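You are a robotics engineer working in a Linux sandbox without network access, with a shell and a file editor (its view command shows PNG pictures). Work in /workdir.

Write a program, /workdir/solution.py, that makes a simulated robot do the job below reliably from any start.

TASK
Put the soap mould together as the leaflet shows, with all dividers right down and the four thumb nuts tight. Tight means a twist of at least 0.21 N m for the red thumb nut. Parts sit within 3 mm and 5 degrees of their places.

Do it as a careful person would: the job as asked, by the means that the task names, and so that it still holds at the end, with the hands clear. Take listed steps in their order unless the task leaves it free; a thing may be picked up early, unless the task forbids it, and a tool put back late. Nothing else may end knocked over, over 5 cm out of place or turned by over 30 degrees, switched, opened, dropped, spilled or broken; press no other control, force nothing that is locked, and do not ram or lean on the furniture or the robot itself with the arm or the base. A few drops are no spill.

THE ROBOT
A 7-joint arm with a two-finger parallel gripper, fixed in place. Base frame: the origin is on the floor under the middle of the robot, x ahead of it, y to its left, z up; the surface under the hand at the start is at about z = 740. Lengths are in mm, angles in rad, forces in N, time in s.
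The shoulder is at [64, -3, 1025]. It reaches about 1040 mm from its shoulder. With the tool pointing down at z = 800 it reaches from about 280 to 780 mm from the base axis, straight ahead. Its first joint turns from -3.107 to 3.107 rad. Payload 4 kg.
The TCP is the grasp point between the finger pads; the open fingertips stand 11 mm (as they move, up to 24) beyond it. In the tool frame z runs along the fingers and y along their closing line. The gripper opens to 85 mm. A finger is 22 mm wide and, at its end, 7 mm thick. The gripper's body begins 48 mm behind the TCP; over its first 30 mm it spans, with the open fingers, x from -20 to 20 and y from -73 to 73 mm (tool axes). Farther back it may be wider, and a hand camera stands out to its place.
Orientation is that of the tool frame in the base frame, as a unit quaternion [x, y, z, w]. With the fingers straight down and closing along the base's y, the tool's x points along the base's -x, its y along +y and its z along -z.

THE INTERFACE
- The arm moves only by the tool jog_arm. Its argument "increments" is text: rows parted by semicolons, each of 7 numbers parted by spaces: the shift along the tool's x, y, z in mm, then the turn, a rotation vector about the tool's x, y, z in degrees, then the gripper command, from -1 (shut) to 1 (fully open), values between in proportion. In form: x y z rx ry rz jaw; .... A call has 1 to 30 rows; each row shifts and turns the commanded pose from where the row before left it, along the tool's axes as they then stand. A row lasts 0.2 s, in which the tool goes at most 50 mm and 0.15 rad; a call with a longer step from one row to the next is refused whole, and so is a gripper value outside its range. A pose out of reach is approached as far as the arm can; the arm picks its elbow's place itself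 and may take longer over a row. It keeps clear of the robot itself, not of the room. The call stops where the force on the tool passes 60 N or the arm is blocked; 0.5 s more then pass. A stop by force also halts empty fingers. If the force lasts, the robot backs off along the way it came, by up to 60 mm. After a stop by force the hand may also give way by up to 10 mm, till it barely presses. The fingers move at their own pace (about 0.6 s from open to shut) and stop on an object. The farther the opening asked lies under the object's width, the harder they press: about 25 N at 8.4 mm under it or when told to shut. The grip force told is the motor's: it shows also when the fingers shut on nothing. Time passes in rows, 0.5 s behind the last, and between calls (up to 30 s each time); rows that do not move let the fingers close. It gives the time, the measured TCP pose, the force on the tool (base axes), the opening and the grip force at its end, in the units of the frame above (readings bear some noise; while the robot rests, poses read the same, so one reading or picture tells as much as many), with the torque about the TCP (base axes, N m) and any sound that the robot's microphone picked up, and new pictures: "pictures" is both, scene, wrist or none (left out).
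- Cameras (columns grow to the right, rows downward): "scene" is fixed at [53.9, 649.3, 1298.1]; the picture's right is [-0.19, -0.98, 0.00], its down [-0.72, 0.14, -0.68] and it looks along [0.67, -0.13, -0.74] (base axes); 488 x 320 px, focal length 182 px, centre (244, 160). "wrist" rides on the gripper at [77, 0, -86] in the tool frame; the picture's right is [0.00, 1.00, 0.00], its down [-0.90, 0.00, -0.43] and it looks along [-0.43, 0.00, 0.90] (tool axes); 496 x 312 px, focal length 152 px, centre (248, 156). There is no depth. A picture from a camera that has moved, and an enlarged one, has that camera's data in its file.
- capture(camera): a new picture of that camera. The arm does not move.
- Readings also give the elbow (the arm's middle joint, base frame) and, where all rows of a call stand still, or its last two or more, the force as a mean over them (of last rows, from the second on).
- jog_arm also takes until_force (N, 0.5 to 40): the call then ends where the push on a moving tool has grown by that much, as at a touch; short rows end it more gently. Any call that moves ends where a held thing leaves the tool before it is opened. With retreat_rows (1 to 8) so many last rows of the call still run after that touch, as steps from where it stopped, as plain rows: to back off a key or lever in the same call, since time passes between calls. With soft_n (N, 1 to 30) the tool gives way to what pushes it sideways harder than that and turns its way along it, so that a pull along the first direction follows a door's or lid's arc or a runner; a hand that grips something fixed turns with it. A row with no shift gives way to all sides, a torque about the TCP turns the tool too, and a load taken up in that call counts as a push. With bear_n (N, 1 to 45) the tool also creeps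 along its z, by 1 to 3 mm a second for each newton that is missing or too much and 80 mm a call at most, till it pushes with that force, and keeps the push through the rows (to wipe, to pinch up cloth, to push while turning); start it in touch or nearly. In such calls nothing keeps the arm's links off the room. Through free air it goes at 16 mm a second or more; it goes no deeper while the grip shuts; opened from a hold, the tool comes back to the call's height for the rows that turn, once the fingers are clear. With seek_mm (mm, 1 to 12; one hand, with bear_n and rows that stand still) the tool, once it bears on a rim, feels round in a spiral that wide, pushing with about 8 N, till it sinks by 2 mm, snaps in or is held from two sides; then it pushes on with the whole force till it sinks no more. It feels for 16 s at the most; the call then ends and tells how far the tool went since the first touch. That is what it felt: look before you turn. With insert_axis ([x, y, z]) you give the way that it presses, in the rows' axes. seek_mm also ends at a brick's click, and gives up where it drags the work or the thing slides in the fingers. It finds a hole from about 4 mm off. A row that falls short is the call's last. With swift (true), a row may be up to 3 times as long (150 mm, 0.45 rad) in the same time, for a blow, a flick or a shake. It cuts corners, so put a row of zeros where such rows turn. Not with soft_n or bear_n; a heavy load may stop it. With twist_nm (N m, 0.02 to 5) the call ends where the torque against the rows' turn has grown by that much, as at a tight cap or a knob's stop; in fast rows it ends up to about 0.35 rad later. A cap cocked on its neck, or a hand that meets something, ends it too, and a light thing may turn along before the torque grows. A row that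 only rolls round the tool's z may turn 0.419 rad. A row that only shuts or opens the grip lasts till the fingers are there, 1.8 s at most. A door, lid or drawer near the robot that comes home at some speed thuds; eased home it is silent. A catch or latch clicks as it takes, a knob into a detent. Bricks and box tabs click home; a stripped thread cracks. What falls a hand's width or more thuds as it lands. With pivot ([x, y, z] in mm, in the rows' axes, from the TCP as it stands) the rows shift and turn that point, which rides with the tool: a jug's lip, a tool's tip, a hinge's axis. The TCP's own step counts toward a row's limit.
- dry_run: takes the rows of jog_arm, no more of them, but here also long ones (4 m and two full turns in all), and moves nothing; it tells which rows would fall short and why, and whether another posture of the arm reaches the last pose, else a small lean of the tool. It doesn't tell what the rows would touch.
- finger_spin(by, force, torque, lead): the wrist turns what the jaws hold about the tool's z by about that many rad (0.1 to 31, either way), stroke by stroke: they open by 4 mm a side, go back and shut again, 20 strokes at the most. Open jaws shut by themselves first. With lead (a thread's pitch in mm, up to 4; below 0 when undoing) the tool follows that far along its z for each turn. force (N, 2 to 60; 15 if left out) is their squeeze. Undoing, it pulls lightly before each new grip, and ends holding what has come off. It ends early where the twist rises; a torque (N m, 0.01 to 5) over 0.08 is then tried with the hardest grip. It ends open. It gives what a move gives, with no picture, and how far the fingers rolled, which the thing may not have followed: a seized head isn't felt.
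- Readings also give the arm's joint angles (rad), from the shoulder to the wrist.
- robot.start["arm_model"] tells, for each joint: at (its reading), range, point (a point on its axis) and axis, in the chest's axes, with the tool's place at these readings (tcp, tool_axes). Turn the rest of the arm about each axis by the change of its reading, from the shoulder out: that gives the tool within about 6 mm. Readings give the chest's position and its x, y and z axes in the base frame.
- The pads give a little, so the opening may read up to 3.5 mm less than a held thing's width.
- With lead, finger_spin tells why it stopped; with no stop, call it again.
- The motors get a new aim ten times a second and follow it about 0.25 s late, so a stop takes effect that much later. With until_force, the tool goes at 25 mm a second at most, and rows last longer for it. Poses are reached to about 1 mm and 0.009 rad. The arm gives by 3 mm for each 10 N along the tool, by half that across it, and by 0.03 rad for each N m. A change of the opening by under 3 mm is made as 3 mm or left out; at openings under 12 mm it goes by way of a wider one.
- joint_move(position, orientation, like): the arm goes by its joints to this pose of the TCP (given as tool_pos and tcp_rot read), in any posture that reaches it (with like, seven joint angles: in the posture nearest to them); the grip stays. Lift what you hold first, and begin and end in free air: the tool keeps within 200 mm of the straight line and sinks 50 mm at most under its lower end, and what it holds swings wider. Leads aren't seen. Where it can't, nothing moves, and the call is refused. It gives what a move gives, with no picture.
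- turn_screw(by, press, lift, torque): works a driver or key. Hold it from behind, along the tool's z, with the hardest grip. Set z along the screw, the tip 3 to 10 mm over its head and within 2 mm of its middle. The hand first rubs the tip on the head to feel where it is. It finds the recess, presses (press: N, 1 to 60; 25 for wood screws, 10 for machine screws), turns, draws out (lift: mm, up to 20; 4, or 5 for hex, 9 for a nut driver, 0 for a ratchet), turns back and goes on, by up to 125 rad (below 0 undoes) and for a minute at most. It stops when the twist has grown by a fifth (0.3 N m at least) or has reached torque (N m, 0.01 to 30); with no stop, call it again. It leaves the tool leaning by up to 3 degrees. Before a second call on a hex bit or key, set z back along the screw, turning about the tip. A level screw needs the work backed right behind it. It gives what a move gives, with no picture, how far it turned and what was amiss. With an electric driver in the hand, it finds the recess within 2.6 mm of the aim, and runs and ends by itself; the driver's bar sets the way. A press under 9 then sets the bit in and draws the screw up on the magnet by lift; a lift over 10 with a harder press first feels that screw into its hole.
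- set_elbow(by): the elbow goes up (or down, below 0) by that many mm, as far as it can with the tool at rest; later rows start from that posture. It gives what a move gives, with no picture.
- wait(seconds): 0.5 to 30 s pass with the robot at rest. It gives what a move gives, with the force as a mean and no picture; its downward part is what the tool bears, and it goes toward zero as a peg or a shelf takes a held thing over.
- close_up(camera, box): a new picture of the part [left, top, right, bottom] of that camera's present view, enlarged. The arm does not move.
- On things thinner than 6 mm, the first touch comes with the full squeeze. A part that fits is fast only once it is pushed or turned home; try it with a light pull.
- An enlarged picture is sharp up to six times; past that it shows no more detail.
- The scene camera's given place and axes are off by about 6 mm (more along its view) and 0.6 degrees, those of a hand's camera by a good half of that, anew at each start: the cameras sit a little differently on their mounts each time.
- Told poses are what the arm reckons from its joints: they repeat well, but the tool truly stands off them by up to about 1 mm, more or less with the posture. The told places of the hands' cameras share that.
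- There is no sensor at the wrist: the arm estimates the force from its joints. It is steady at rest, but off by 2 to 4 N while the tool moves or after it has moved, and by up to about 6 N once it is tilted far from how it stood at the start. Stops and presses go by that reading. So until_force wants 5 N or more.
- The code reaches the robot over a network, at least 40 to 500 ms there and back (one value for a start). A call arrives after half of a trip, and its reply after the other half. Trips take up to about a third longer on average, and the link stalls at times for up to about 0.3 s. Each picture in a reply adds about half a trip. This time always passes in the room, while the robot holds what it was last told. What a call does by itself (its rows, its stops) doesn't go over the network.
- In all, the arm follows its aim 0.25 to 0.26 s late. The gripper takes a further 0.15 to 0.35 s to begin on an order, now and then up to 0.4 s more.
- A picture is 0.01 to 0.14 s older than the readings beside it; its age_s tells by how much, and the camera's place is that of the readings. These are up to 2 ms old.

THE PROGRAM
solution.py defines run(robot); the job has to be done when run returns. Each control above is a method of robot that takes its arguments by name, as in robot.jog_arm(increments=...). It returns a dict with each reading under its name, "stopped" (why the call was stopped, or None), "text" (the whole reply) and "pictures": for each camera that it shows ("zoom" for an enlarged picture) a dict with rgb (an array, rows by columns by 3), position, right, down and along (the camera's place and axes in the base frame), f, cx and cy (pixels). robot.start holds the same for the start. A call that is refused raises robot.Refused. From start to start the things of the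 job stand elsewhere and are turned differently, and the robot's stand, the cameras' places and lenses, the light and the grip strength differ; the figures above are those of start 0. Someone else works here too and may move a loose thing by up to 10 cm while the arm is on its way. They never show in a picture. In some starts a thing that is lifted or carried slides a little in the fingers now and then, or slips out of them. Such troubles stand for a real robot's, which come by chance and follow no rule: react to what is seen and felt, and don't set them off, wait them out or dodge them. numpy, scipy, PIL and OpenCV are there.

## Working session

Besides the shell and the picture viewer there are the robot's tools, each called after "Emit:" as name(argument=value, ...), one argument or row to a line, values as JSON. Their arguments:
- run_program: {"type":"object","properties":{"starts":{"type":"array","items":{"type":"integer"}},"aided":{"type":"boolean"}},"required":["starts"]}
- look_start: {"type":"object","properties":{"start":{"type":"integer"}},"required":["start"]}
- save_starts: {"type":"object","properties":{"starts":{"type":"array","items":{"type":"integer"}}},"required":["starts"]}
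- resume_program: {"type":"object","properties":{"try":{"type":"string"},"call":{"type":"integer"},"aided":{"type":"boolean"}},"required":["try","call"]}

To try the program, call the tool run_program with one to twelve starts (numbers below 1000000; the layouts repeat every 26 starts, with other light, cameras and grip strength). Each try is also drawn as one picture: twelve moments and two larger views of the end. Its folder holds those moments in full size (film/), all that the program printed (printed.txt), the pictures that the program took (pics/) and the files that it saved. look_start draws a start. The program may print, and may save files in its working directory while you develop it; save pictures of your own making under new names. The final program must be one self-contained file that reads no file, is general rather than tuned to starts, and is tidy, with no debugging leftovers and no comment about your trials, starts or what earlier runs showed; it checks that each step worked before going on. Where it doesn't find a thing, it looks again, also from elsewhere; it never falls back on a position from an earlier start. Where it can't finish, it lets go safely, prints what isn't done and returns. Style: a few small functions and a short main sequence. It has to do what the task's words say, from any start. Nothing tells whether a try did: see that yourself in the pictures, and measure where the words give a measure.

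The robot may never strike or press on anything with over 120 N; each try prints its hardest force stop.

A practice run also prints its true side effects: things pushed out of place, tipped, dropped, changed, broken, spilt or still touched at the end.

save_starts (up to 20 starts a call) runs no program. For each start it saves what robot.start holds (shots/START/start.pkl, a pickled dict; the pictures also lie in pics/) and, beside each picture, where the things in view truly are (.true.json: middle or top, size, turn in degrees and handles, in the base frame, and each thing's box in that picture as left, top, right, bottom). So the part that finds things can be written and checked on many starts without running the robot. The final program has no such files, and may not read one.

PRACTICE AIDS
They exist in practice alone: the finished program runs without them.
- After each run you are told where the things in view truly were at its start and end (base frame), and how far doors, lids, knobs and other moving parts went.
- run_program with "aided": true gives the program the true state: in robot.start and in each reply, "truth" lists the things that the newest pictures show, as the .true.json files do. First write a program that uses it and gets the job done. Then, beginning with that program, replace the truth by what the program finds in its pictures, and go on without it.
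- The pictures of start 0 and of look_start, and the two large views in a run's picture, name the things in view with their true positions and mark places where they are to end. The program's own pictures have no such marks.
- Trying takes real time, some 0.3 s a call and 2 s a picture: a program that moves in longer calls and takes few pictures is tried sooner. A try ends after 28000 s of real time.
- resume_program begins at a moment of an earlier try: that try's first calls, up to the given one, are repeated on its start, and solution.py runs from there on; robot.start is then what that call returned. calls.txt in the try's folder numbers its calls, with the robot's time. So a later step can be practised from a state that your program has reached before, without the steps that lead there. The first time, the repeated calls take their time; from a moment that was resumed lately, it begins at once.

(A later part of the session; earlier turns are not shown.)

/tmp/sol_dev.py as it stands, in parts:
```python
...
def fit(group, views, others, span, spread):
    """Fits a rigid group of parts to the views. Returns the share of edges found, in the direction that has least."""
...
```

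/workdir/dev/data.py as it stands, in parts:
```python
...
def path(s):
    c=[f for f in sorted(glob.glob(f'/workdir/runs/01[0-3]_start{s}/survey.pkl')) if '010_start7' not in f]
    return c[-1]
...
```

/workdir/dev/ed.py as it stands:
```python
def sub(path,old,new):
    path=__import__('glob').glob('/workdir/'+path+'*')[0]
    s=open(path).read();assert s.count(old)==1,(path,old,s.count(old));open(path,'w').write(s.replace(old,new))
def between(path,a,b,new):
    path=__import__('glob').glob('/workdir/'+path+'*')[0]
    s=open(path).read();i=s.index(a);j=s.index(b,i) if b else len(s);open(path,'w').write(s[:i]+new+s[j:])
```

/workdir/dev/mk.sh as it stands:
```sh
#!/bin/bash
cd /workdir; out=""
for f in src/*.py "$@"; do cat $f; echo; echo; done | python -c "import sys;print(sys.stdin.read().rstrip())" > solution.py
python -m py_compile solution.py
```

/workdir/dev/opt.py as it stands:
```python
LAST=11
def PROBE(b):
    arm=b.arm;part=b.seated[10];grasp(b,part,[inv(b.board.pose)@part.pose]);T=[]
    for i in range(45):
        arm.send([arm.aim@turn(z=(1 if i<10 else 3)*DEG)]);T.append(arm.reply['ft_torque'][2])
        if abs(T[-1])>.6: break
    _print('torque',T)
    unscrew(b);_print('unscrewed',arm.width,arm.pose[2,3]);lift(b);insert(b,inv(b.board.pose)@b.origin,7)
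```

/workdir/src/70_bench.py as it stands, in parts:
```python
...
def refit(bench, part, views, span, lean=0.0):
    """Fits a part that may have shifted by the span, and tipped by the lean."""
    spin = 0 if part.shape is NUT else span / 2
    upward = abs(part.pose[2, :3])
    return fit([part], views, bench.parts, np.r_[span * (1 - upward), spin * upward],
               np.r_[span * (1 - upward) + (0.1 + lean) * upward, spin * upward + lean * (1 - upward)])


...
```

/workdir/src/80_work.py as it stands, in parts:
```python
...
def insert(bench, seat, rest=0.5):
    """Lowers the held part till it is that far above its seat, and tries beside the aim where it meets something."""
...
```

```bash
cd /workdir && python - <<'E'
import sys;sys.path.insert(0,'dev')
from ed import *
sub('src/70','''    upward = abs(part.pose[2, :3])
    return fit([part], views, bench.parts, np.r_[span * (1 - upward), spin * upward],''','''    upward = np.eye(3)[np.argmax(abs(part.pose[2, :3]))]
    return fit([part], views, bench.parts, np.r_[span * (1 - upward), spin * upward],''')
E
for s in 26 28 29 30 34 35 36 38; do echo "== $s"; grep -h "EVENT" runs/023_start$s/log.txt | grep -v "EVENT text" | cut -c1-190 | head -40; done
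```

```text
== 26
[175 c117] EVENT trouble 1 DROPPED at row 4
[248 c180] EVENT lost 68 long wall found [(array([414., 590., 749.]), array([-0.  ,  1.  ,  0.01]), array([ 1. , -0.6, -0.1]))]
[331 c208] EVENT short [143.  -68.5  77.   -0.2  -0.4  -0.1] [-0.14, 0.998, -1.225, 0.714, 0.058, 2.047, -1.461] e shoulder); short by 25.0 mm and 0.0 rad)
[336 c212] EVENT short [143.6 -63.4  95.5  -0.    0.    0.7] [-0.138, 1.004, -1.225, 0.709, 0.056, 2.046, -1.456] e shoulder); short by 21.0 mm and 0.0 rad)
[482 c298] EVENT trouble 2 DROPPED at row 8
[544 c359] EVENT lost 128 short wall found [(array([430., 349., 766.]), array([0., 1., 0.]), array([ 0. , -0.1,  0.1]))]
[604 c385] EVENT trouble 2 the short wall is not where it was
[670 c446] EVENT lost 177 short wall found [(array([244., 337., 754.]), array([-0.  , -0.94, -0.33]), array([ 0.6, -0.2,  0.8]))]
[694 c452] EVENT lost 181 thumb nut found [(array([258., 268., 750.]), array([-0.14, -0.18,  0.97]), array([ 0.6,  0. , -0.1]))]
[761 c500] EVENT trouble 3 the fingers cannot get at the short wall
[800 c540] EVENT trouble 3 the fingers cannot get at the short wall
[837 c580] EVENT trouble 3 the fingers cannot get at the short wall
[874 c620] EVENT trouble 3 the fingers cannot get at the short wall
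[911 c660] EVENT trouble 3 the fingers cannot get at the short wall
[950 c700] EVENT GAVE UP 3
[1056 c767] EVENT trouble 5 DROPPED at row 4
[1129 c828] EVENT lost 315 blue divider found [(array([659., 179., 772.]), array([0.  , 0.01, 1.  ]), array([ 1.7,  0.8, -0.2]))]
[1141 c834] EVENT lost 337 white divider found [(array([650., 151., 777.]), array([ 0.  , -0.79,  0.61]), array([ 0. , -0.4,  0.5]))]
[1154 c838] EVENT trouble 5 OpenCV(4.12.0) /io/opencv/modules/imgproc/src/imgwarp.cpp:1713: error: (-215:Assertion failed) dst.c
== 28
[241 c122] EVENT trouble 1 DROPPED at row 13
[347 c187] EVENT lost 89 long wall found [(array([312., 524., 778.]), array([-0.11,  0.13,  0.99]), array([-0.1, -0.6, -1.6]))]
[382 c199] EVENT lost 93 short wall found [(array([217., 646., 744.]), array([0., 1., 0.]), array([ 0.2, -0.8, -1.6])), (array([116., 583., 751.]), array([ 0.05, -0.99, -0.11]), array([ 0.2,
[731 c359] EVENT trouble 3 DROPPED at row 12
[824 c420] EVENT lost 174 short wall found [(array([460., 450., 765.]), array([-0.,  1.,  0.]), array([-0.6, -0.1, -0.9]))]
[1031 c511] EVENT trouble 4 DROPPED at row 14
[1125 c575] EVENT lost 225 white divider found [(array([518., 242., 741.]), array([ 0.  , -1.  ,  0.02]), array([-0.7, -0.1, -1.4]))]
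[1257 c634] EVENT trouble 5 the fingers missed the white divider
[1348 c698] EVENT lost 273 white divider found [(array([526., 226., 741.]), array([ 0.  , -1.  ,  0.02]), array([-1. , -0.1, -1.3]))]
[1378 c708] EVENT trouble 5 the fingers missed the white divider
[1469 c772] EVENT lost 299 white divider found [(array([531., 212., 741.]), array([ 0., -1., -0.]), array([-0.9, -0.1, -1.2]))]
[1555 c815] EVENT hold white divider changed [-0.3  0.6  1.2] err [-0.8  0.3 -0.7]
[1563 c821] EVENT hold white divider changed [ 0.5 -1.2 -1.6] err [-0.  -0.6 -1.3]
[1738 c908] EVENT trouble 7 DROPPED at row 6
[1827 c969] EVENT lost 376 blue divider found [(array([567., 226., 740.]), array([-0., -1., -0.]), array([-0.7, -0. , -1.7]))]
[1866 c987] EVENT hold blue divider changed [-0.  0. -0.] err [ 0.2 -0.1 -2.2]
[1915 c1011] EVENT hold blue divider changed [ 0.  -5.1 -1.2] err [-64.5  12.4  76.7]
[1922 c1016] EVENT hold blue divider changed [-1.2 -6.6 -2. ] err [-66.7  12.9  22.2]
[1957 c1038] EVENT placed 7 blue divider False [-0.8 -0.7  0.2 -0.4 -0.8  0.7]
[1957 c1038] EVENT trouble 7 the blue divider is not where it was put
[2050 c1099] EVENT lost 429 blue divider found [(array([404., 397., 811.]), array([-0.03, -1.  , -0.03]), array([-0.4,  0.1, -1.4]))]
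[2076 c1112] EVENT trouble 7 the part slipped out of the fingers
[2166 c1173] EVENT lost 453 blue divider found [(array([406., 392., 811.]), array([ 0.  , -1.  , -0.02]), array([-0.7, -0.5, -1. ]))]
[2219 c1196] EVENT GAVE UP 7
[2360 c1271] EVENT trouble 9 the part slipped out of the fingers
[2547 c1381] EVENT trouble 10 DROPPED at row 10
== 29
[270 c165] EVENT trouble 2 DROPPED at row 14
[340 c226] EVENT lost 81 short wall found [(array([576., 304., 766.]), array([0.  , 1.  , 0.01]), array([-0.4, -0. , -0.1]))]
[919 c592] EVENT trouble 9 DROPPED at row 4
[1052 c694] EVENT trouble 10 DROPPED at row 9
== 30
[361 c228] EVENT hold short wall changed [ 0.6 -6.3 -0. ] err [ 0.1 -0.   1. ]
[429 c274] EVENT trouble 4 DROPPED at row 13
[504 c335] EVENT lost 110 white divider found [(array([ 509., -199.,  791.]), array([-0.3 ,  0.95,  0.04]), array([-0.3, -0.1,  1. ]))]
[527 c346] EVENT trouble 4 the fingers missed the white divider
[601 c407] EVENT lost 136 white divider found [(array([ 524., -203.,  791.]), array([-0.3 ,  0.95,  0.05]), array([-0.1, -0.4,  0.2]))]
[608 c410] EVENT trouble 4 OpenCV(4.12.0) /io/opencv/modules/imgproc/src/imgwarp.cpp:1713: error: (-215:Assertion failed) dst.c
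== 34
[123 c73] EVENT trouble 0 DROPPED at row 10
[208 c136] EVENT lost 76 long wall found [(array([344., 398., 763.]), array([ 0.11, -0.99, -0.02]), array([ 0.1, -2.3, -1.2]))]
[226 c142] EVENT lost 80 short wall found [(array([374.,  28., 746.]), array([-0.  , -0.96, -0.29]), array([ 151.3, -427.2,  -19.5]))]
[277 c167] EVENT short [ 2.5 -0.2 -4.4  0.2  1.3 -0. ] [-0.094, 1.232, 0.03, 1.449, -1.271, 1.772, -0.429] 429]
[301 c173] EVENT trouble 0 the long wall is not where it was
[348 c213] EVENT STOPPED the board is not to be seen
== 35
[233 c117] EVENT trouble 1 DROPPED at row 2
[334 c177] EVENT hold long wall changed [-0.  -3.6 -0. ] err [ 0.1 -0.7  1.3]
[420 c222] EVENT hold short wall changed [ 0.1 -5.7  1.6] err [ 0.4 -1.   0.5]
[427 c227] EVENT hold short wall changed [-0.2  0.3 -1.6] err [-0.4 -0.7  0.9]
[500 c265] EVENT trouble 3 DROPPED at row 4
[594 c326] EVENT lost 118 short wall found [(array([221., 535., 746.]), array([ 0., -1.,  0.]), array([0.7, 0.3, 0.3]))]
[890 c466] EVENT trouble 5 DROPPED at row 15
[983 c530] EVENT lost 189 white divider found [(array([601., 320., 756.]), array([ 0.12, -0.99, -0.1 ]), array([ 0.5, -0.2,  0.8]))]
[1009 c541] EVENT trouble 5 the fingers missed the white divider
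[1100 c605] EVENT lost 214 white divider found [(array([605., 321., 754.]), array([ 0.08, -0.98, -0.19]), array([ 0.7, -0.4,  0.1]))]
[1106 c608] EVENT trouble 5 OpenCV(4.12.0) /io/opencv/modules/imgproc/src/imgwarp.cpp:1713: error: (-215:Assertion failed) dst.c
== 36
[219 c117] EVENT trouble 1 DROPPED at row 4
[314 c180] EVENT lost 68 long wall found [(array([366., 623., 750.]), array([ 0.  , -1.  , -0.01]), array([ 0.3, -0.1,  1.2]))]
[455 c227] EVENT short [ 23.8 100.5 108.5   8.8  -2.7 -28.7] [3.06, -0.997, 1.576, 1.293, 0.897, 1.477, 0.581] shoulder); short by 1.0 mm and 0.105 rad)
[467 c240] EVENT short [ 16.1  80.  124.4   9.5  -3.4 -25.6] [3.06, -1.075, 1.52, 1.265, 0.984, 1.499, 0.634] shoulder); short by 5.0 mm and 0.017 rad)
[577 c264] EVENT short [  47.6 -102.1    3.2    1.   -21.8   64.3] [3.058, -1.23, 1.574, 0.923, 1.141, 1.443, 1.044] e shoulder); short by 16.0 mm and 0.0 rad)
[580 c269] EVENT short [200.7 -95.9  59.3   0.8 -21.9  64.3] [3.061, -1.222, 1.571, 0.904, 1.136, 1.457, 1.054] he shoulder); short by 7.0 mm and 0.0 rad)
[580 c273] EVENT placed 1 long wall False [-2.5  0.1  0.  -0.2  0.   0. ]
[580 c273] EVENT trouble 1 the long wall is not where it was put
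[764 c377] EVENT hold short wall changed [0. 0. 0.] err [ 0.2 -0.2  2.4]
[840 c420] EVENT trouble 3 DROPPED at row 4
[931 c478] EVENT hold short wall changed [-0.  0. -0.] err [0.1 0.2 2.2]
[1009 c522] EVENT trouble 4 DROPPED at row 5
[1102 c589] EVENT lost 210 blue divider found [(array([725., 109., 774.]), array([0.  , 0.07, 1.  ]), array([ 0.1, -0.1,  2.2])), (array([754., 134., 774.]), array([-0.  , -0.06,  1.  ]), ar
[1116 c595] EVENT lost 217 white divider found [(array([660., 114., 744.]), array([ 0., -1.,  0.]), array([-0.2,  0.3,  1.8]))]
[1236 c651] EVENT trouble 5 the fingers missed the white divider
[1332 c718] EVENT lost 264 blue divider found [(array([758., 135., 774.]), array([-0.  , -0.05,  1.  ]), array([0. , 0.4, 1.7])), (array([729., 112., 784.]), array([-0.01,  0.09, -1.  ]), ar
[1361 c729] EVENT trouble 5 the fingers missed the white divider
[1442 c780] EVENT trouble 5 the fingers missed the white divider
[1528 c831] EVENT trouble 5 the fingers missed the white divider
[1613 c892] EVENT lost 325 blue divider found [(array([729., 112., 774.]), array([-0.  ,  0.12,  0.99]), array([-0.9,  0.2,  1.8]))]
[1626 c898] EVENT lost 329 white divider found [(array([667., 113., 744.]), array([ 0.  , -1.  , -0.03]), array([-0.8, -0.5,  1.5]))]
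[1654 c907] EVENT trouble 5 the fingers missed the white divider
[1739 c968] EVENT lost 356 white divider found [(array([574., 107., 729.]), array([-0.  , -0.21, -0.98]), array([-110.5,  -13.4,  -12.8]))]
[1739 c968] EVENT GAVE UP 5
[1764 c975] EVENT trouble 6 the blue divider is not where it was
[1834 c1030] EVENT lost 392 white divider found []
[1895 c1063] EVENT hold blue divider changed [-0.  0.  0.] err [-0.  -0.2  2.3]
[1958 c1117] EVENT hold blue divider changed [-0.3 -0.  -1.2] err [-0.   0.6  1.2]
[1980 c1135] EVENT trouble 6 the blue divider does not go in
[2077 c1201] EVENT lost 457 white divider found []
[2164 c1248] EVENT hold blue divider changed [-0. -0.  0.] err [0.1 0.3 2.2]
[2220 c1296] EVENT hold blue divider changed [ 0.  0. -0.] err [-0.5 -0.1  2.4]
[2235 c1308] EVENT hold blue divider changed [ 0. -0. -0.] err [0.2 0.1 2.3]
[2235 c1308] EVENT trouble 6 the blue divider does not go in
[2333 c1375] EVENT lost 522 white divider found []
[2492 c1482] EVENT trouble 6 the blue divider does not go in
[2608 c1555] EVENT lost 595 blue divider found [(array([784., 148., 774.]), array([ 0.  , -0.11,  0.99]), array([-0.5,  0.1,  2.4]))]
[2626 c1561] EVENT lost 599 white divider found []
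[2769 c1667] EVENT trouble 6 the blue divider does not go in
[2885 c1739] EVENT lost 664 white divider found []
== 38
[337 c180] EVENT trouble 2 DROPPED at row 15
[420 c241] EVENT lost 82 short wall found [(array([581., 278., 791.]), array([-0.35,  0.94,  0.  ]), array([-0.1, -0. , -0.1]))]
[445 c250] EVENT trouble 2 the fingers missed the short wall
[523 c299] EVENT trouble 2 the fingers missed the short wall
[822 c472] EVENT trouble 4 DROPPED at row 11
[904 c534] EVENT lost 192 white divider found [(array([523., 154., 742.]), array([-0., -1.,  0.]), array([-0.2, -0. ,  0.1]))]
[904 c534] EVENT lost 196 thumb nut found []
[1041 c589] EVENT trouble 5 the fingers missed the white divider
[1107 c644] EVENT lost 247 thumb nut found []
[1294 c729] EVENT trouble 6 DROPPED at row 1
[1357 c784] EVENT lost 304 thumb nut found []
[1405 c806] EVENT hold blue divider changed [-0.3 -2.7 -2.4] err [-1.2  0.3 -2.8]
[1547 c889] EVENT trouble 8 DROPPED at row 3
[1638 c950] EVENT lost 388 thumb nut found [(array([513.,  95., 753.]), array([-0.01,  1.  , -0.03]), array([-3.3,  2.1, -0.2]))]
[1809 c1060] EVENT trouble 10 DROPPED at row 7
[1912 c1127] EVENT lost 452 thumb nut found [(array([317., 258., 744.]), array([0.04, 0.02, 1.  ]), array([-0.5, -0.2, -4. ])), (array([516.,  93., 754.]), array([0.  , 1.  , 0.02]), array([
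```

```bash
cd /workdir && echo "LAST=14" > dev/opt.py && dev/mk.sh dev/debug.py dev/opt.py
```

```text
(no output)
```

Emit:
run_program(
  starts=[39,40,41,42,43,44],
  aided=true,
)

```text
start 39: the program ran to its end; ended at 1955 s after 752 calls; force stops 0; side effects: none; picture: runs/024_start39/film.png
truly, at the start (base frame, mm): soap mould board middle [498.0, 428.0, 788.0], turned -46.0 degrees; long mould wall middle [287.0, 725.0, 765.0], turned 148.0 degrees; short mould wall middle [273.0, 546.0, 765.0], turned -54.0 degrees; long mould wall middle [241.0, 657.0, 765.0], turned -51.0 degrees; short mould wall middle [184.0, 561.0, 765.0], turned -43.0 degrees; white divider middle [713.0, 253.0, 772.0], turned -44.0 degrees; blue divider middle [660.0, 199.0, 772.0], turned -44.0 degrees; clamp bar middle [72.0, 539.0, 746.0], turned 156.0 degrees; white divider middle [740.0, 280.0, 772.0], turned -44.0 degrees; blue divider middle [687.0, 226.0, 772.0], turned -44.0 degrees; clamp bar middle [534.0, 140.0, 746.0], turned -102.0 degrees; red thumb nut middle [286.0, 417.0, 748.0], turned -168.0 degrees; red thumb nut middle [345.0, 308.0, 748.0], turned -37.0 degrees; red thumb nut middle [271.0, 329.0, 748.0], turned -99.0 degrees; red thumb nut middle [333.0, 243.0, 748.0], turned -137.0 degrees
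truly, at the end (base frame, mm): soap mould board middle [498.0, 428.0, 788.0], turned -46.0 degrees; long mould wall middle [553.0, 482.0, 785.0], turned -46.0 degrees; short mould wall middle [432.0, 498.0, 785.0], turned 45.0 degrees; long mould wall middle [443.0, 374.0, 785.0], turned 135.0 degrees; short mould wall middle [566.0, 360.0, 785.0], turned -136.0 degrees; white divider middle [515.0, 445.0, 784.0], turned 134.0 degrees; blue divider middle [520.0, 408.0, 784.0], turned 45.0 degrees; clamp bar middle [577.0, 348.0, 816.0], turned 44.0 degrees; white divider middle [483.0, 413.0, 784.0], turned 134.0 degrees; blue divider middle [479.0, 451.0, 784.0], turned -135.0 degrees; clamp bar middle [419.0, 508.0, 816.0], turned -135.0 degrees; red thumb nut middle [474.0, 562.0, 830.0], turned -72.0 degrees; red thumb nut middle [521.0, 295.0, 830.0], turned 153.0 degrees; red thumb nut middle [365.0, 455.0, 830.0], turned -144.0 degrees; red thumb nut middle [631.0, 402.0, 830.0], turned 105.0 degrees; divider holder middle [700.0, 239.0, 751.0], turned -44.0 degrees
[1602] trouble 13 the thumb nut is not where it was
seated [0, 1, 2, 3, 4, 5, 6, 7, 8, 9, 10, 11, 12, 13] sim 1954.6 real 3055

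start 40: the program ran to its end; ended at 2651 s after 1284 calls; force stops 0; side effects: none; picture: runs/024_start40/film.png
truly, at the start (base frame, mm): soap mould board middle [524.0, -115.0, 788.0], turned -93.0 degrees; long mould wall middle [680.0, 297.0, 765.0], turned 109.0 degrees; short mould wall middle [507.0, 194.0, 765.0], turned -106.0 degrees; long mould wall middle [581.0, 202.0, 765.0], turned -80.0 degrees; short mould wall middle [433.0, 130.0, 765.0], turned -70.0 degrees; white divider middle [589.0, -410.0, 772.0], turned -108.0 degrees; blue divider middle [516.0, -386.0, 772.0], turned -108.0 degrees; clamp bar middle [347.0, 200.0, 746.0], turned 104.0 degrees; white divider middle [625.0, -421.0, 772.0], turned -108.0 degrees; blue divider middle [552.0, -398.0, 772.0], turned -108.0 degrees; clamp bar middle [336.0, -344.0, 746.0], turned -113.0 degrees; red thumb nut middle [346.0, -15.0, 748.0], turned -113.0 degrees; red thumb nut middle [313.0, -77.0, 748.0], turned 81.0 degrees; red thumb nut middle [378.0, -110.0, 748.0], turned -15.0 degrees; red thumb nut middle [307.0, -141.0, 748.0], turned 7.0 degrees; soap mould leaflet middle [811.0, -81.0, 873.0], turned -81.0 degrees
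truly, at the end (base frame, mm): soap mould board middle [523.0, -115.0, 788.0], turned -92.0 degrees; long mould wall middle [600.0, -118.0, 785.0], turned -92.0 degrees; short mould wall middle [527.0, -19.0, 785.0], turned -3.0 degrees; long mould wall middle [447.0, -111.0, 785.0], turned 87.0 degrees; white divider middle [501.0, -114.0, 784.0], turned 88.0 degrees; blue divider middle [524.0, -85.0, 784.0], turned -3.0 degrees; clamp bar middle [520.0, -227.0, 816.0], turned -2.0 degrees; white divider middle [546.0, -116.0, 784.0], turned -92.0 degrees; blue divider middle [523.0, -145.0, 784.0], turned -3.0 degrees; clamp bar middle [528.0, -3.0, 816.0], turned 178.0 degrees; red thumb nut middle [595.0, -230.0, 830.0], turned -119.0 degrees; red thumb nut middle [604.0, -6.0, 830.0], turned -18.0 degrees; red thumb nut middle [451.0, 0.0, 830.0], turned 40.0 degrees; red thumb nut middle [443.0, -223.0, 830.0], turned 117.0 degrees; divider holder middle [567.0, -403.0, 751.0], turned -108.0 degrees
[95] short [ 8.4 -0.4  2.  -0.   0.1 -0.2] [3.061, -0.89, 1.628, 1.059, 1.072, 1.621, -0.539]  shoulder); short by 9.0 mm and 0.0 rad)
joints allow a turn about the tool'
[221] short [12.5 92.3  5.9 -0.2 -0.  -0.1] [3.063, -1.185, 1.66, 1.14, 1.182, 1.656, 0.841]  shoulder); short by 31.0 mm and 0.0 rad)
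joints allow a turn about the tool'
[224] short [11.8 91.2 36.  -0.2 -0.  -0.1] [3.065, -1.187, 1.658, 1.136, 1.183, 1.656, 0.843]  shoulder); short by 30.0 mm and 0.0 rad)
joints allow a turn about the too
[233] trouble 1 the fingers missed the long wall
[724] trouble 6 the blue divider has moved in the fingers
[837] trouble 6 the blue divider has moved in the fingers
[937] lost 183 blue divider found []
[967] trouble 6 the blue divider has moved in the fingers
[1132] trouble 7 the blue divider is not where it was
[1207] lost 256 blue divider found [(array([ 510., -386.,  773.]), array([-0.  , -0.12,  0.99]), array([-0.7, -0.1,  0.6]))]
[1241] trouble 7 the blue divider has moved in the fingers
[1347] trouble 7 the blue divider has moved in the fingers
[1558] placed 8 clamp bar False [ 1.2 -0.3  2.  -1.   0.2  0.4]
[1582] hold clamp bar changed [ 0.  -1.5 -0.8] err [0.4 0.  1.5]
seated [0, 1, 2, 3, 4, 5, 6, 7, 8, 9, 10, 11, 12, 13] sim 2650.8 real 3630

start 41: the program ran to its end; ended at 2153 s after 858 calls; force stops 0; side effects: none; picture: runs/024_start41/film.png
truly, at the start (base frame, mm): soap mould board middle [513.0, 302.0, 788.0], turned -38.0 degrees; long mould wall middle [334.0, 571.0, 765.0], turned -50.0 degrees; short mould wall middle [310.0, 441.0, 765.0], turned -46.0 degrees; long mould wall middle [229.0, 594.0, 765.0], turned -43.0 degrees; short mould wall middle [252.0, 427.0, 765.0], turned -46.0 degrees; white divider middle [785.0, 120.0, 772.0], turned -66.0 degrees; blue divider middle [716.0, 89.0, 772.0], turned -66.0 degrees; clamp bar middle [221.0, 386.0, 746.0], turned -40.0 degrees; white divider middle [819.0, 136.0, 772.0], turned -66.0 degrees; blue divider middle [750.0, 105.0, 772.0], turned -66.0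 degrees; clamp bar middle [599.0, 20.0, 746.0], turned 177.0 degrees; red thumb nut middle [255.0, 249.0, 748.0], turned 152.0 degrees; red thumb nut middle [339.0, 196.0, 748.0], turned 123.0 degrees; red thumb nut middle [480.0, 121.0, 748.0], turned 60.0 degrees; red thumb nut middle [416.0, 94.0, 748.0], turned -46.0 degrees
truly, at the end (base frame, mm): soap mould board middle [512.0, 301.0, 788.0], turned -38.0 degrees; long mould wall middle [560.0, 361.0, 785.0], turned -38.0 degrees; short mould wall middle [588.0, 242.0, 785.0], turned -129.0 degrees; long mould wall middle [465.0, 242.0, 785.0], turned 142.0 degrees; short mould wall middle [436.0, 360.0, 785.0], turned 51.0 degrees; white divider middle [526.0, 319.0, 784.0], turned 142.0 degrees; blue divider middle [536.0, 283.0, 784.0], turned -129.0 degrees; clamp bar middle [600.0, 233.0, 816.0], turned -128.0 degrees; white divider middle [498.0, 283.0, 784.0], turned -38.0 degrees; blue divider middle [489.0, 320.0, 784.0], turned 51.0 degrees; clamp bar middle [424.0, 371.0, 816.0], turned -128.0 degrees; red thumb nut middle [377.0, 310.0, 830.0], turned -96.0 degrees; red thumb nut middle [471.0, 431.0, 830.0], turned -131.0 degrees; red thumb nut middle [553.0, 172.0, 830.0], turned 135.0 degrees; red thumb nut middle [648.0, 293.0, 830.0], turned 45.0 degrees
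[301] hold short wall changed [-0.3 -4.5  0. ] err [-0.5  0.2  0.8]
[548] hold white divider changed [-0.7  1.4 -0.8] err [ 0.2 -0.1  2.3]
[556] hold white divider changed [0. 0. 0.] err [-0.5 -0.2  2.4]
[791] text stopped in row 5: the held thing left the tool; the commanded pose is now the measured one
[791] trouble 8 the part slipped out of the fingers
[865] trouble 8 the clamp bar is not where it was
[960] hold clamp bar changed [ 0.  -1.8 -0.4] err [0.1 0.  0.9]
[1029] text stopped in row 5: the held thing left the tool; the commanded pose is now the measured one
[1029] trouble 9 the part slipped out of the fingers
seated [0, 1, 2, 3, 4, 5, 6, 7, 8, 9, 10, 11, 12, 13] sim 2153.2 real 3061

start 42: the program ran to its end; ended at 1881 s after 754 calls; force stops 0; side effects: none; picture: runs/024_start42/film.png
truly, at the start (base frame, mm): soap mould board middle [427.0, 441.0, 788.0], turned -45.0 degrees; long mould wall middle [260.0, 764.0, 765.0], turned -40.0 degrees; short mould wall middle [190.0, 575.0, 765.0], turned -44.0 degrees; long mould wall middle [212.0, 688.0, 765.0], turned -36.0 degrees; short mould wall middle [149.0, 509.0, 765.0], turned -42.0 degrees; white divider middle [670.0, 193.0, 772.0], turned -46.0 degrees; blue divider middle [615.0, 140.0, 772.0], turned -46.0 degrees; clamp bar middle [68.0, 478.0, 746.0], turned -62.0 degrees; white divider middle [697.0, 219.0, 772.0], turned -46.0 degrees; blue divider middle [643.0, 166.0, 772.0], turned -46.0 degrees; clamp bar middle [261.0, 252.0, 746.0], turned -44.0 degrees; red thumb nut middle [246.0, 376.0, 748.0], turned -136.0 degrees; red thumb nut middle [200.0, 396.0, 748.0], turned -64.0 degrees; red thumb nut middle [408.0, 227.0, 748.0], turned 35.0 degrees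; red thumb nut middle [378.0, 136.0, 748.0], turned 102.0 degrees; divider holder middle [656.0, 179.0, 751.0], turned -46.0 degrees
truly, at the end (base frame, mm): soap mould board middle [425.0, 441.0, 788.0], turned -46.0 degrees; long mould wall middle [480.0, 494.0, 785.0], turned -46.0 degrees; short mould wall middle [359.0, 510.0, 785.0], turned 45.0 degrees; long mould wall middle [371.0, 387.0, 785.0], turned 134.0 degrees; short mould wall middle [493.0, 373.0, 785.0], turned -135.0 degrees; white divider middle [442.0, 457.0, 784.0], turned 134.0 degrees; blue divider middle [447.0, 420.0, 784.0], turned -135.0 degrees; clamp bar middle [347.0, 521.0, 816.0], turned -135.0 degrees; white divider middle [410.0, 425.0, 784.0], turned -46.0 degrees; blue divider middle [405.0, 463.0, 784.0], turned -135.0 degrees; clamp bar middle [505.0, 361.0, 816.0], turned 44.0 degrees; red thumb nut middle [449.0, 307.0, 830.0], turned -111.0 degrees; red thumb nut middle [401.0, 574.0, 830.0], turned -144.0 degrees; red thumb nut middle [292.0, 467.0, 830.0], turned -135.0 degrees; red thumb nut middle [558.0, 414.0, 830.0], turned -164.0 degrees; divider holder middle [656.0, 179.0, 751.0], turned -46.0 degrees
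[234] hold long wall changed [-0.5 -5.4  0.4] err [ 0.2 -0.1  0.6]
[1591] trouble 13 the thumb nut is not where it was
[1605] short [ 2.4 -1.7  0.7  0.2  0.2 -0.3] [0.459, 0.161, 0.382, 1.564, -0.056, 1.433, 0.07] 1.433, 0.07]
elbow: [125.0, 25.2, 1440.1]
joints allow a turn about the too
seated [0, 1, 2, 3, 4, 5, 6, 7, 8, 9, 10, 11, 12, 13] sim 1881.1 real 2891

start 43: the program ran to its end; ended at 1834 s after 854 calls; force stops 0; side effects: none; picture: runs/024_start43/film.png
truly, at the start (base frame, mm): soap mould board middle [440.0, 411.0, 788.0], turned -42.0 degrees; long mould wall middle [216.0, 778.0, 765.0], turned -13.0 degrees; short mould wall middle [171.0, 571.0, 765.0], turned -34.0 degrees; long mould wall middle [169.0, 642.0, 765.0], turned -46.0 degrees; short mould wall middle [170.0, 507.0, 765.0], turned -45.0 degrees; white divider middle [618.0, 194.0, 772.0], turned -76.0 degrees; blue divider middle [544.0, 176.0, 772.0], turned -76.0 degrees; clamp bar middle [48.0, 522.0, 746.0], turned -25.0 degrees; white divider middle [655.0, 204.0, 772.0], turned -76.0 degrees; blue divider middle [581.0, 185.0, 772.0], turned -76.0 degrees; clamp bar middle [484.0, 68.0, 746.0], turned -57.0 degrees; red thumb nut middle [179.0, 393.0, 748.0], turned 18.0 degrees; red thumb nut middle [227.0, 358.0, 748.0], turned 77.0 degrees; red thumb nut middle [300.0, 331.0, 748.0], turned 44.0 degrees; red thumb nut middle [379.0, 241.0, 748.0], turned 41.0 degrees; divider holder middle [600.0, 190.0, 751.0], turned -76.0 degrees
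truly, at the end (base frame, mm): soap mould board middle [440.0, 411.0, 788.0], turned -42.0 degrees; long mould wall middle [492.0, 467.0, 785.0], turned -42.0 degrees; short mould wall middle [370.0, 476.0, 785.0], turned 48.0 degrees; long mould wall middle [389.0, 354.0, 785.0], turned 138.0 degrees; short mould wall middle [512.0, 347.0, 785.0], turned -132.0 degrees; white divider middle [457.0, 428.0, 784.0], turned -42.0 degrees; blue divider middle [420.0, 431.0, 784.0], turned -132.0 degrees; clamp bar middle [358.0, 486.0, 816.0], turned -132.0 degrees; white divider middle [426.0, 395.0, 784.0], turned -42.0 degrees; blue divider middle [463.0, 391.0, 784.0], turned 48.0 degrees; clamp bar middle [523.0, 336.0, 816.0], turned 48.0 degrees; red thumb nut middle [574.0, 392.0, 830.0], turned -139.0 degrees; red thumb nut middle [471.0, 279.0, 830.0], turned 11.0 degrees; red thumb nut middle [408.0, 543.0, 830.0], turned 156.0 degrees; red thumb nut middle [305.0, 430.0, 830.0], turned 20.0 degrees; divider holder middle [600.0, 190.0, 751.0], turned -76.0 degrees
[171] text stopped in row 6: the held thing left the tool; the commanded pose is now the measured one
[171] trouble 1 the part slipped out of the fingers
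[258] text stopped in row 30: the held thing left the tool; the commanded pose is now the measured one
[258] trouble 1 the part slipped out of the fingers
[321] lost 92 long wall found [(array([493., 466., 785.]), array([-0., -0.,  1.]), array([ 0.5, -0.7, -0.4]))]
[733] placed 7 blue divider True [-1.7  1.2 -0.1  0.1 -0.   0. ]
seated [0, 1, 2, 3, 4, 5, 6, 7, 8, 9, 10, 11, 12, 13] sim 1834.2 real 2933

start 44: the program ran to its end; ended at 1729 s after 694 calls; force stops 0; side effects: none; picture: runs/024_start44/film.png
truly, at the start (base frame, mm): soap mould board middle [457.0, 409.0, 788.0], turned 135.0 degrees; long mould wall middle [236.0, 616.0, 765.0], turned 142.0 degrees; short mould wall middle [209.0, 536.0, 765.0], turned -44.0 degrees; long mould wall middle [294.0, 765.0, 765.0], turned -61.0 degrees; short mould wall middle [203.0, 482.0, 765.0], turned -55.0 degrees; white divider middle [669.0, 226.0, 772.0], turned -51.0 degrees; blue divider middle [609.0, 178.0, 772.0], turned -51.0 degrees; clamp bar middle [137.0, 397.0, 746.0], turned 119.0 degrees; white divider middle [698.0, 249.0, 772.0], turned -51.0 degrees; blue divider middle [639.0, 202.0, 772.0], turned -51.0 degrees; clamp bar middle [628.0, 13.0, 746.0], turned 56.0 degrees; red thumb nut middle [282.0, 321.0, 748.0], turned 119.0 degrees; red thumb nut middle [379.0, 243.0, 748.0], turned 151.0 degrees; red thumb nut middle [312.0, 248.0, 748.0], turned -119.0 degrees; red thumb nut middle [450.0, 203.0, 748.0], turned 44.0 degrees
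truly, at the end (base frame, mm): soap mould board middle [457.0, 409.0, 788.0], turned 135.0 degrees; long mould wall middle [404.0, 354.0, 785.0], turned 135.0 degrees; short mould wall middle [525.0, 341.0, 785.0], turned -135.0 degrees; long mould wall middle [511.0, 463.0, 785.0], turned -45.0 degrees; short mould wall middle [389.0, 476.0, 785.0], turned 45.0 degrees; white divider middle [473.0, 424.0, 784.0], turned 135.0 degrees; blue divider middle [436.0, 429.0, 784.0], turned 45.0 degrees; clamp bar middle [537.0, 331.0, 816.0], turned 45.0 degrees; white divider middle [442.0, 392.0, 784.0], turned 135.0 degrees; blue divider middle [479.0, 387.0, 784.0], turned -135.0 degrees; clamp bar middle [379.0, 489.0, 816.0], turned 45.0 degrees; red thumb nut middle [591.0, 384.0, 830.0], turned -9.0 degrees; red thumb nut middle [483.0, 276.0, 830.0], turned -106.0 degrees; red thumb nut middle [432.0, 542.0, 830.0], turned -31.0 degrees; red thumb nut middle [324.0, 434.0, 830.0], turned 123.0 degrees; divider holder middle [653.0, 214.0, 751.0], turned -52.0 degrees

seated [0, 1, 2, 3, 4, 5, 6, 7, 8, 9, 10, 11, 12, 13] sim 1729.1 real 2703
```

```bash
cd /workdir && grep -h "spin" runs/024_start39/log.txt | cut -c1-330; echo; for s in 40 41 42 43 44; do grep -c "spin" runs/024_start$s/log.txt; done; ls runs/024_start39; grep -n "EVENT" runs/024_start40/log.txt | cut -c1-170
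```

```text
[936 c558]   spin [365.6, 454.8, 853.9] [0.33, 0.06, -0.08] fingers rolled: 17.628 | strokes: 6
[1009 c559]   spin [364.9, 454.7, 852.1] [0.08, 0.31, -0.06] fingers rolled: 15.533 | strokes: 6
[1070 c560]   spin [364.4, 455.0, 851.4] [0.31, 0.13, -0.26] fingers rolled: 7.645 | strokes: 6 | stopped: the twist at the wrist rose to the torque asked for
[1186 c601]   spin [631.0, 401.7, 852.9] [-0.13, 0.26, 0.04] fingers rolled: 16.93 | strokes: 6
[1259 c602]   spin [631.4, 401.9, 851.0] [0.18, -0.04, 0.06] fingers rolled: 15.708 | strokes: 6
[1321 c603]   spin [631.6, 401.9, 849.7] [0.04, -0.03, -0.02] fingers rolled: 9.634 | strokes: 6 | stopped: the twist at the wrist rose to the torque asked for
[1446 c646]   spin [473.6, 562.8, 854.5] [0.4, -0.19, 0.08] fingers rolled: 16.93 | strokes: 6
[1518 c647]   spin [473.2, 561.9, 851.8] [0.07, -0.09, 0.0] fingers rolled: 15.708 | strokes: 6
[1572 c648]   spin [473.7, 562.7, 850.8] [0.21, 0.06, -0.07] fingers rolled: 9.006 | strokes: 5 | stopped: the twist at the wrist rose to the torque asked for
[1754 c736]   spin [521.3, 295.3, 856.3] [0.01, 0.14, 0.19] fingers rolled: 17.453 | strokes: 6
[1827 c737]   spin [521.5, 295.2, 854.4] [0.09, 0.07, -0.06] fingers rolled: 15.708 | strokes: 6
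[1891 c738]   spin [521.2, 294.8, 853.3] [0.12, -0.06, 0.13] fingers rolled: 9.425 | strokes: 6 | stopped: it turns too hard, or the strokes slip, at about 0.32 N m
[1936 c739]   spin [521.7, 295.2, 853.5] [0.45, -0.06, 0.05] fingers rolled: 3.648 | strokes: 6 | stopped: the twist at the wrist rose to the torque asked for

12
12
13
12
12
calls.txt
film
film.png
fits.pkl
log.txt
pics
printed.txt
solution.py
state100.pkl
state149.pkl
state193.pkl
state237.pkl
state285.pkl
state331.pkl
state376.pkl
state420.pkl
state480.pkl
state528.pkl
state54.pkl
state570.pkl
state615.pkl
state660.pkl
state706.pkl
6:[95 c53] EVENT short [ 8.4 -0.4  2.  -0.   0.1 -0.2] [3.061, -0.89, 1.628, 1.059, 1.072, 1.621, -0.539]  shoulder); short by 9.0 mm and 0.0 rad)
58:[221 c121] EVENT short [12.5 92.3  5.9 -0.2 -0.  -0.1] [3.063, -1.185, 1.66, 1.14, 1.182, 1.656, 0.841]  shoulder); short by 31.0 mm and 0.0 rad)
65:[224 c125] EVENT short [11.8 91.2 36.  -0.2 -0.  -0.1] [3.065, -1.187, 1.658, 1.136, 1.183, 1.656, 0.843]  shoulder); short by 30.0 mm and 0.0 rad)
74:[233 c133] EVENT trouble 1 the fingers missed the long wall
233:[724 c436] EVENT trouble 6 the blue divider has moved in the fingers
267:[837 c507] EVENT trouble 6 the blue divider has moved in the fingers
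307:[937 c578] EVENT lost 183 blue divider found []
321:[967 c596] EVENT trouble 6 the blue divider has moved in the fingers
375:[1132 c709] EVENT trouble 7 the blue divider is not where it was
401:[1207 c770] EVENT lost 256 blue divider found [(array([ 510., -386.,  773.]), array([-0.  , -0.12,  0.99]), array([-0.7, -0.1,  0.6]))]
415:[1241 c789] EVENT trouble 7 the blue divider has moved in the fingers
447:[1347 c859] EVENT trouble 7 the blue divider has moved in the fingers
516:[1558 c1007] EVENT placed 8 clamp bar False [ 1.2 -0.3  2.  -1.   0.2  0.4]
529:[1582 c1026] EVENT hold clamp bar changed [ 0.  -1.5 -0.8] err [0.4 0.  1.5]
542:[1614 c1056] EVENT placed 8 clamp bar True [ 1.3 -1.3  1.3 -1.   0.1 -0. ]
```

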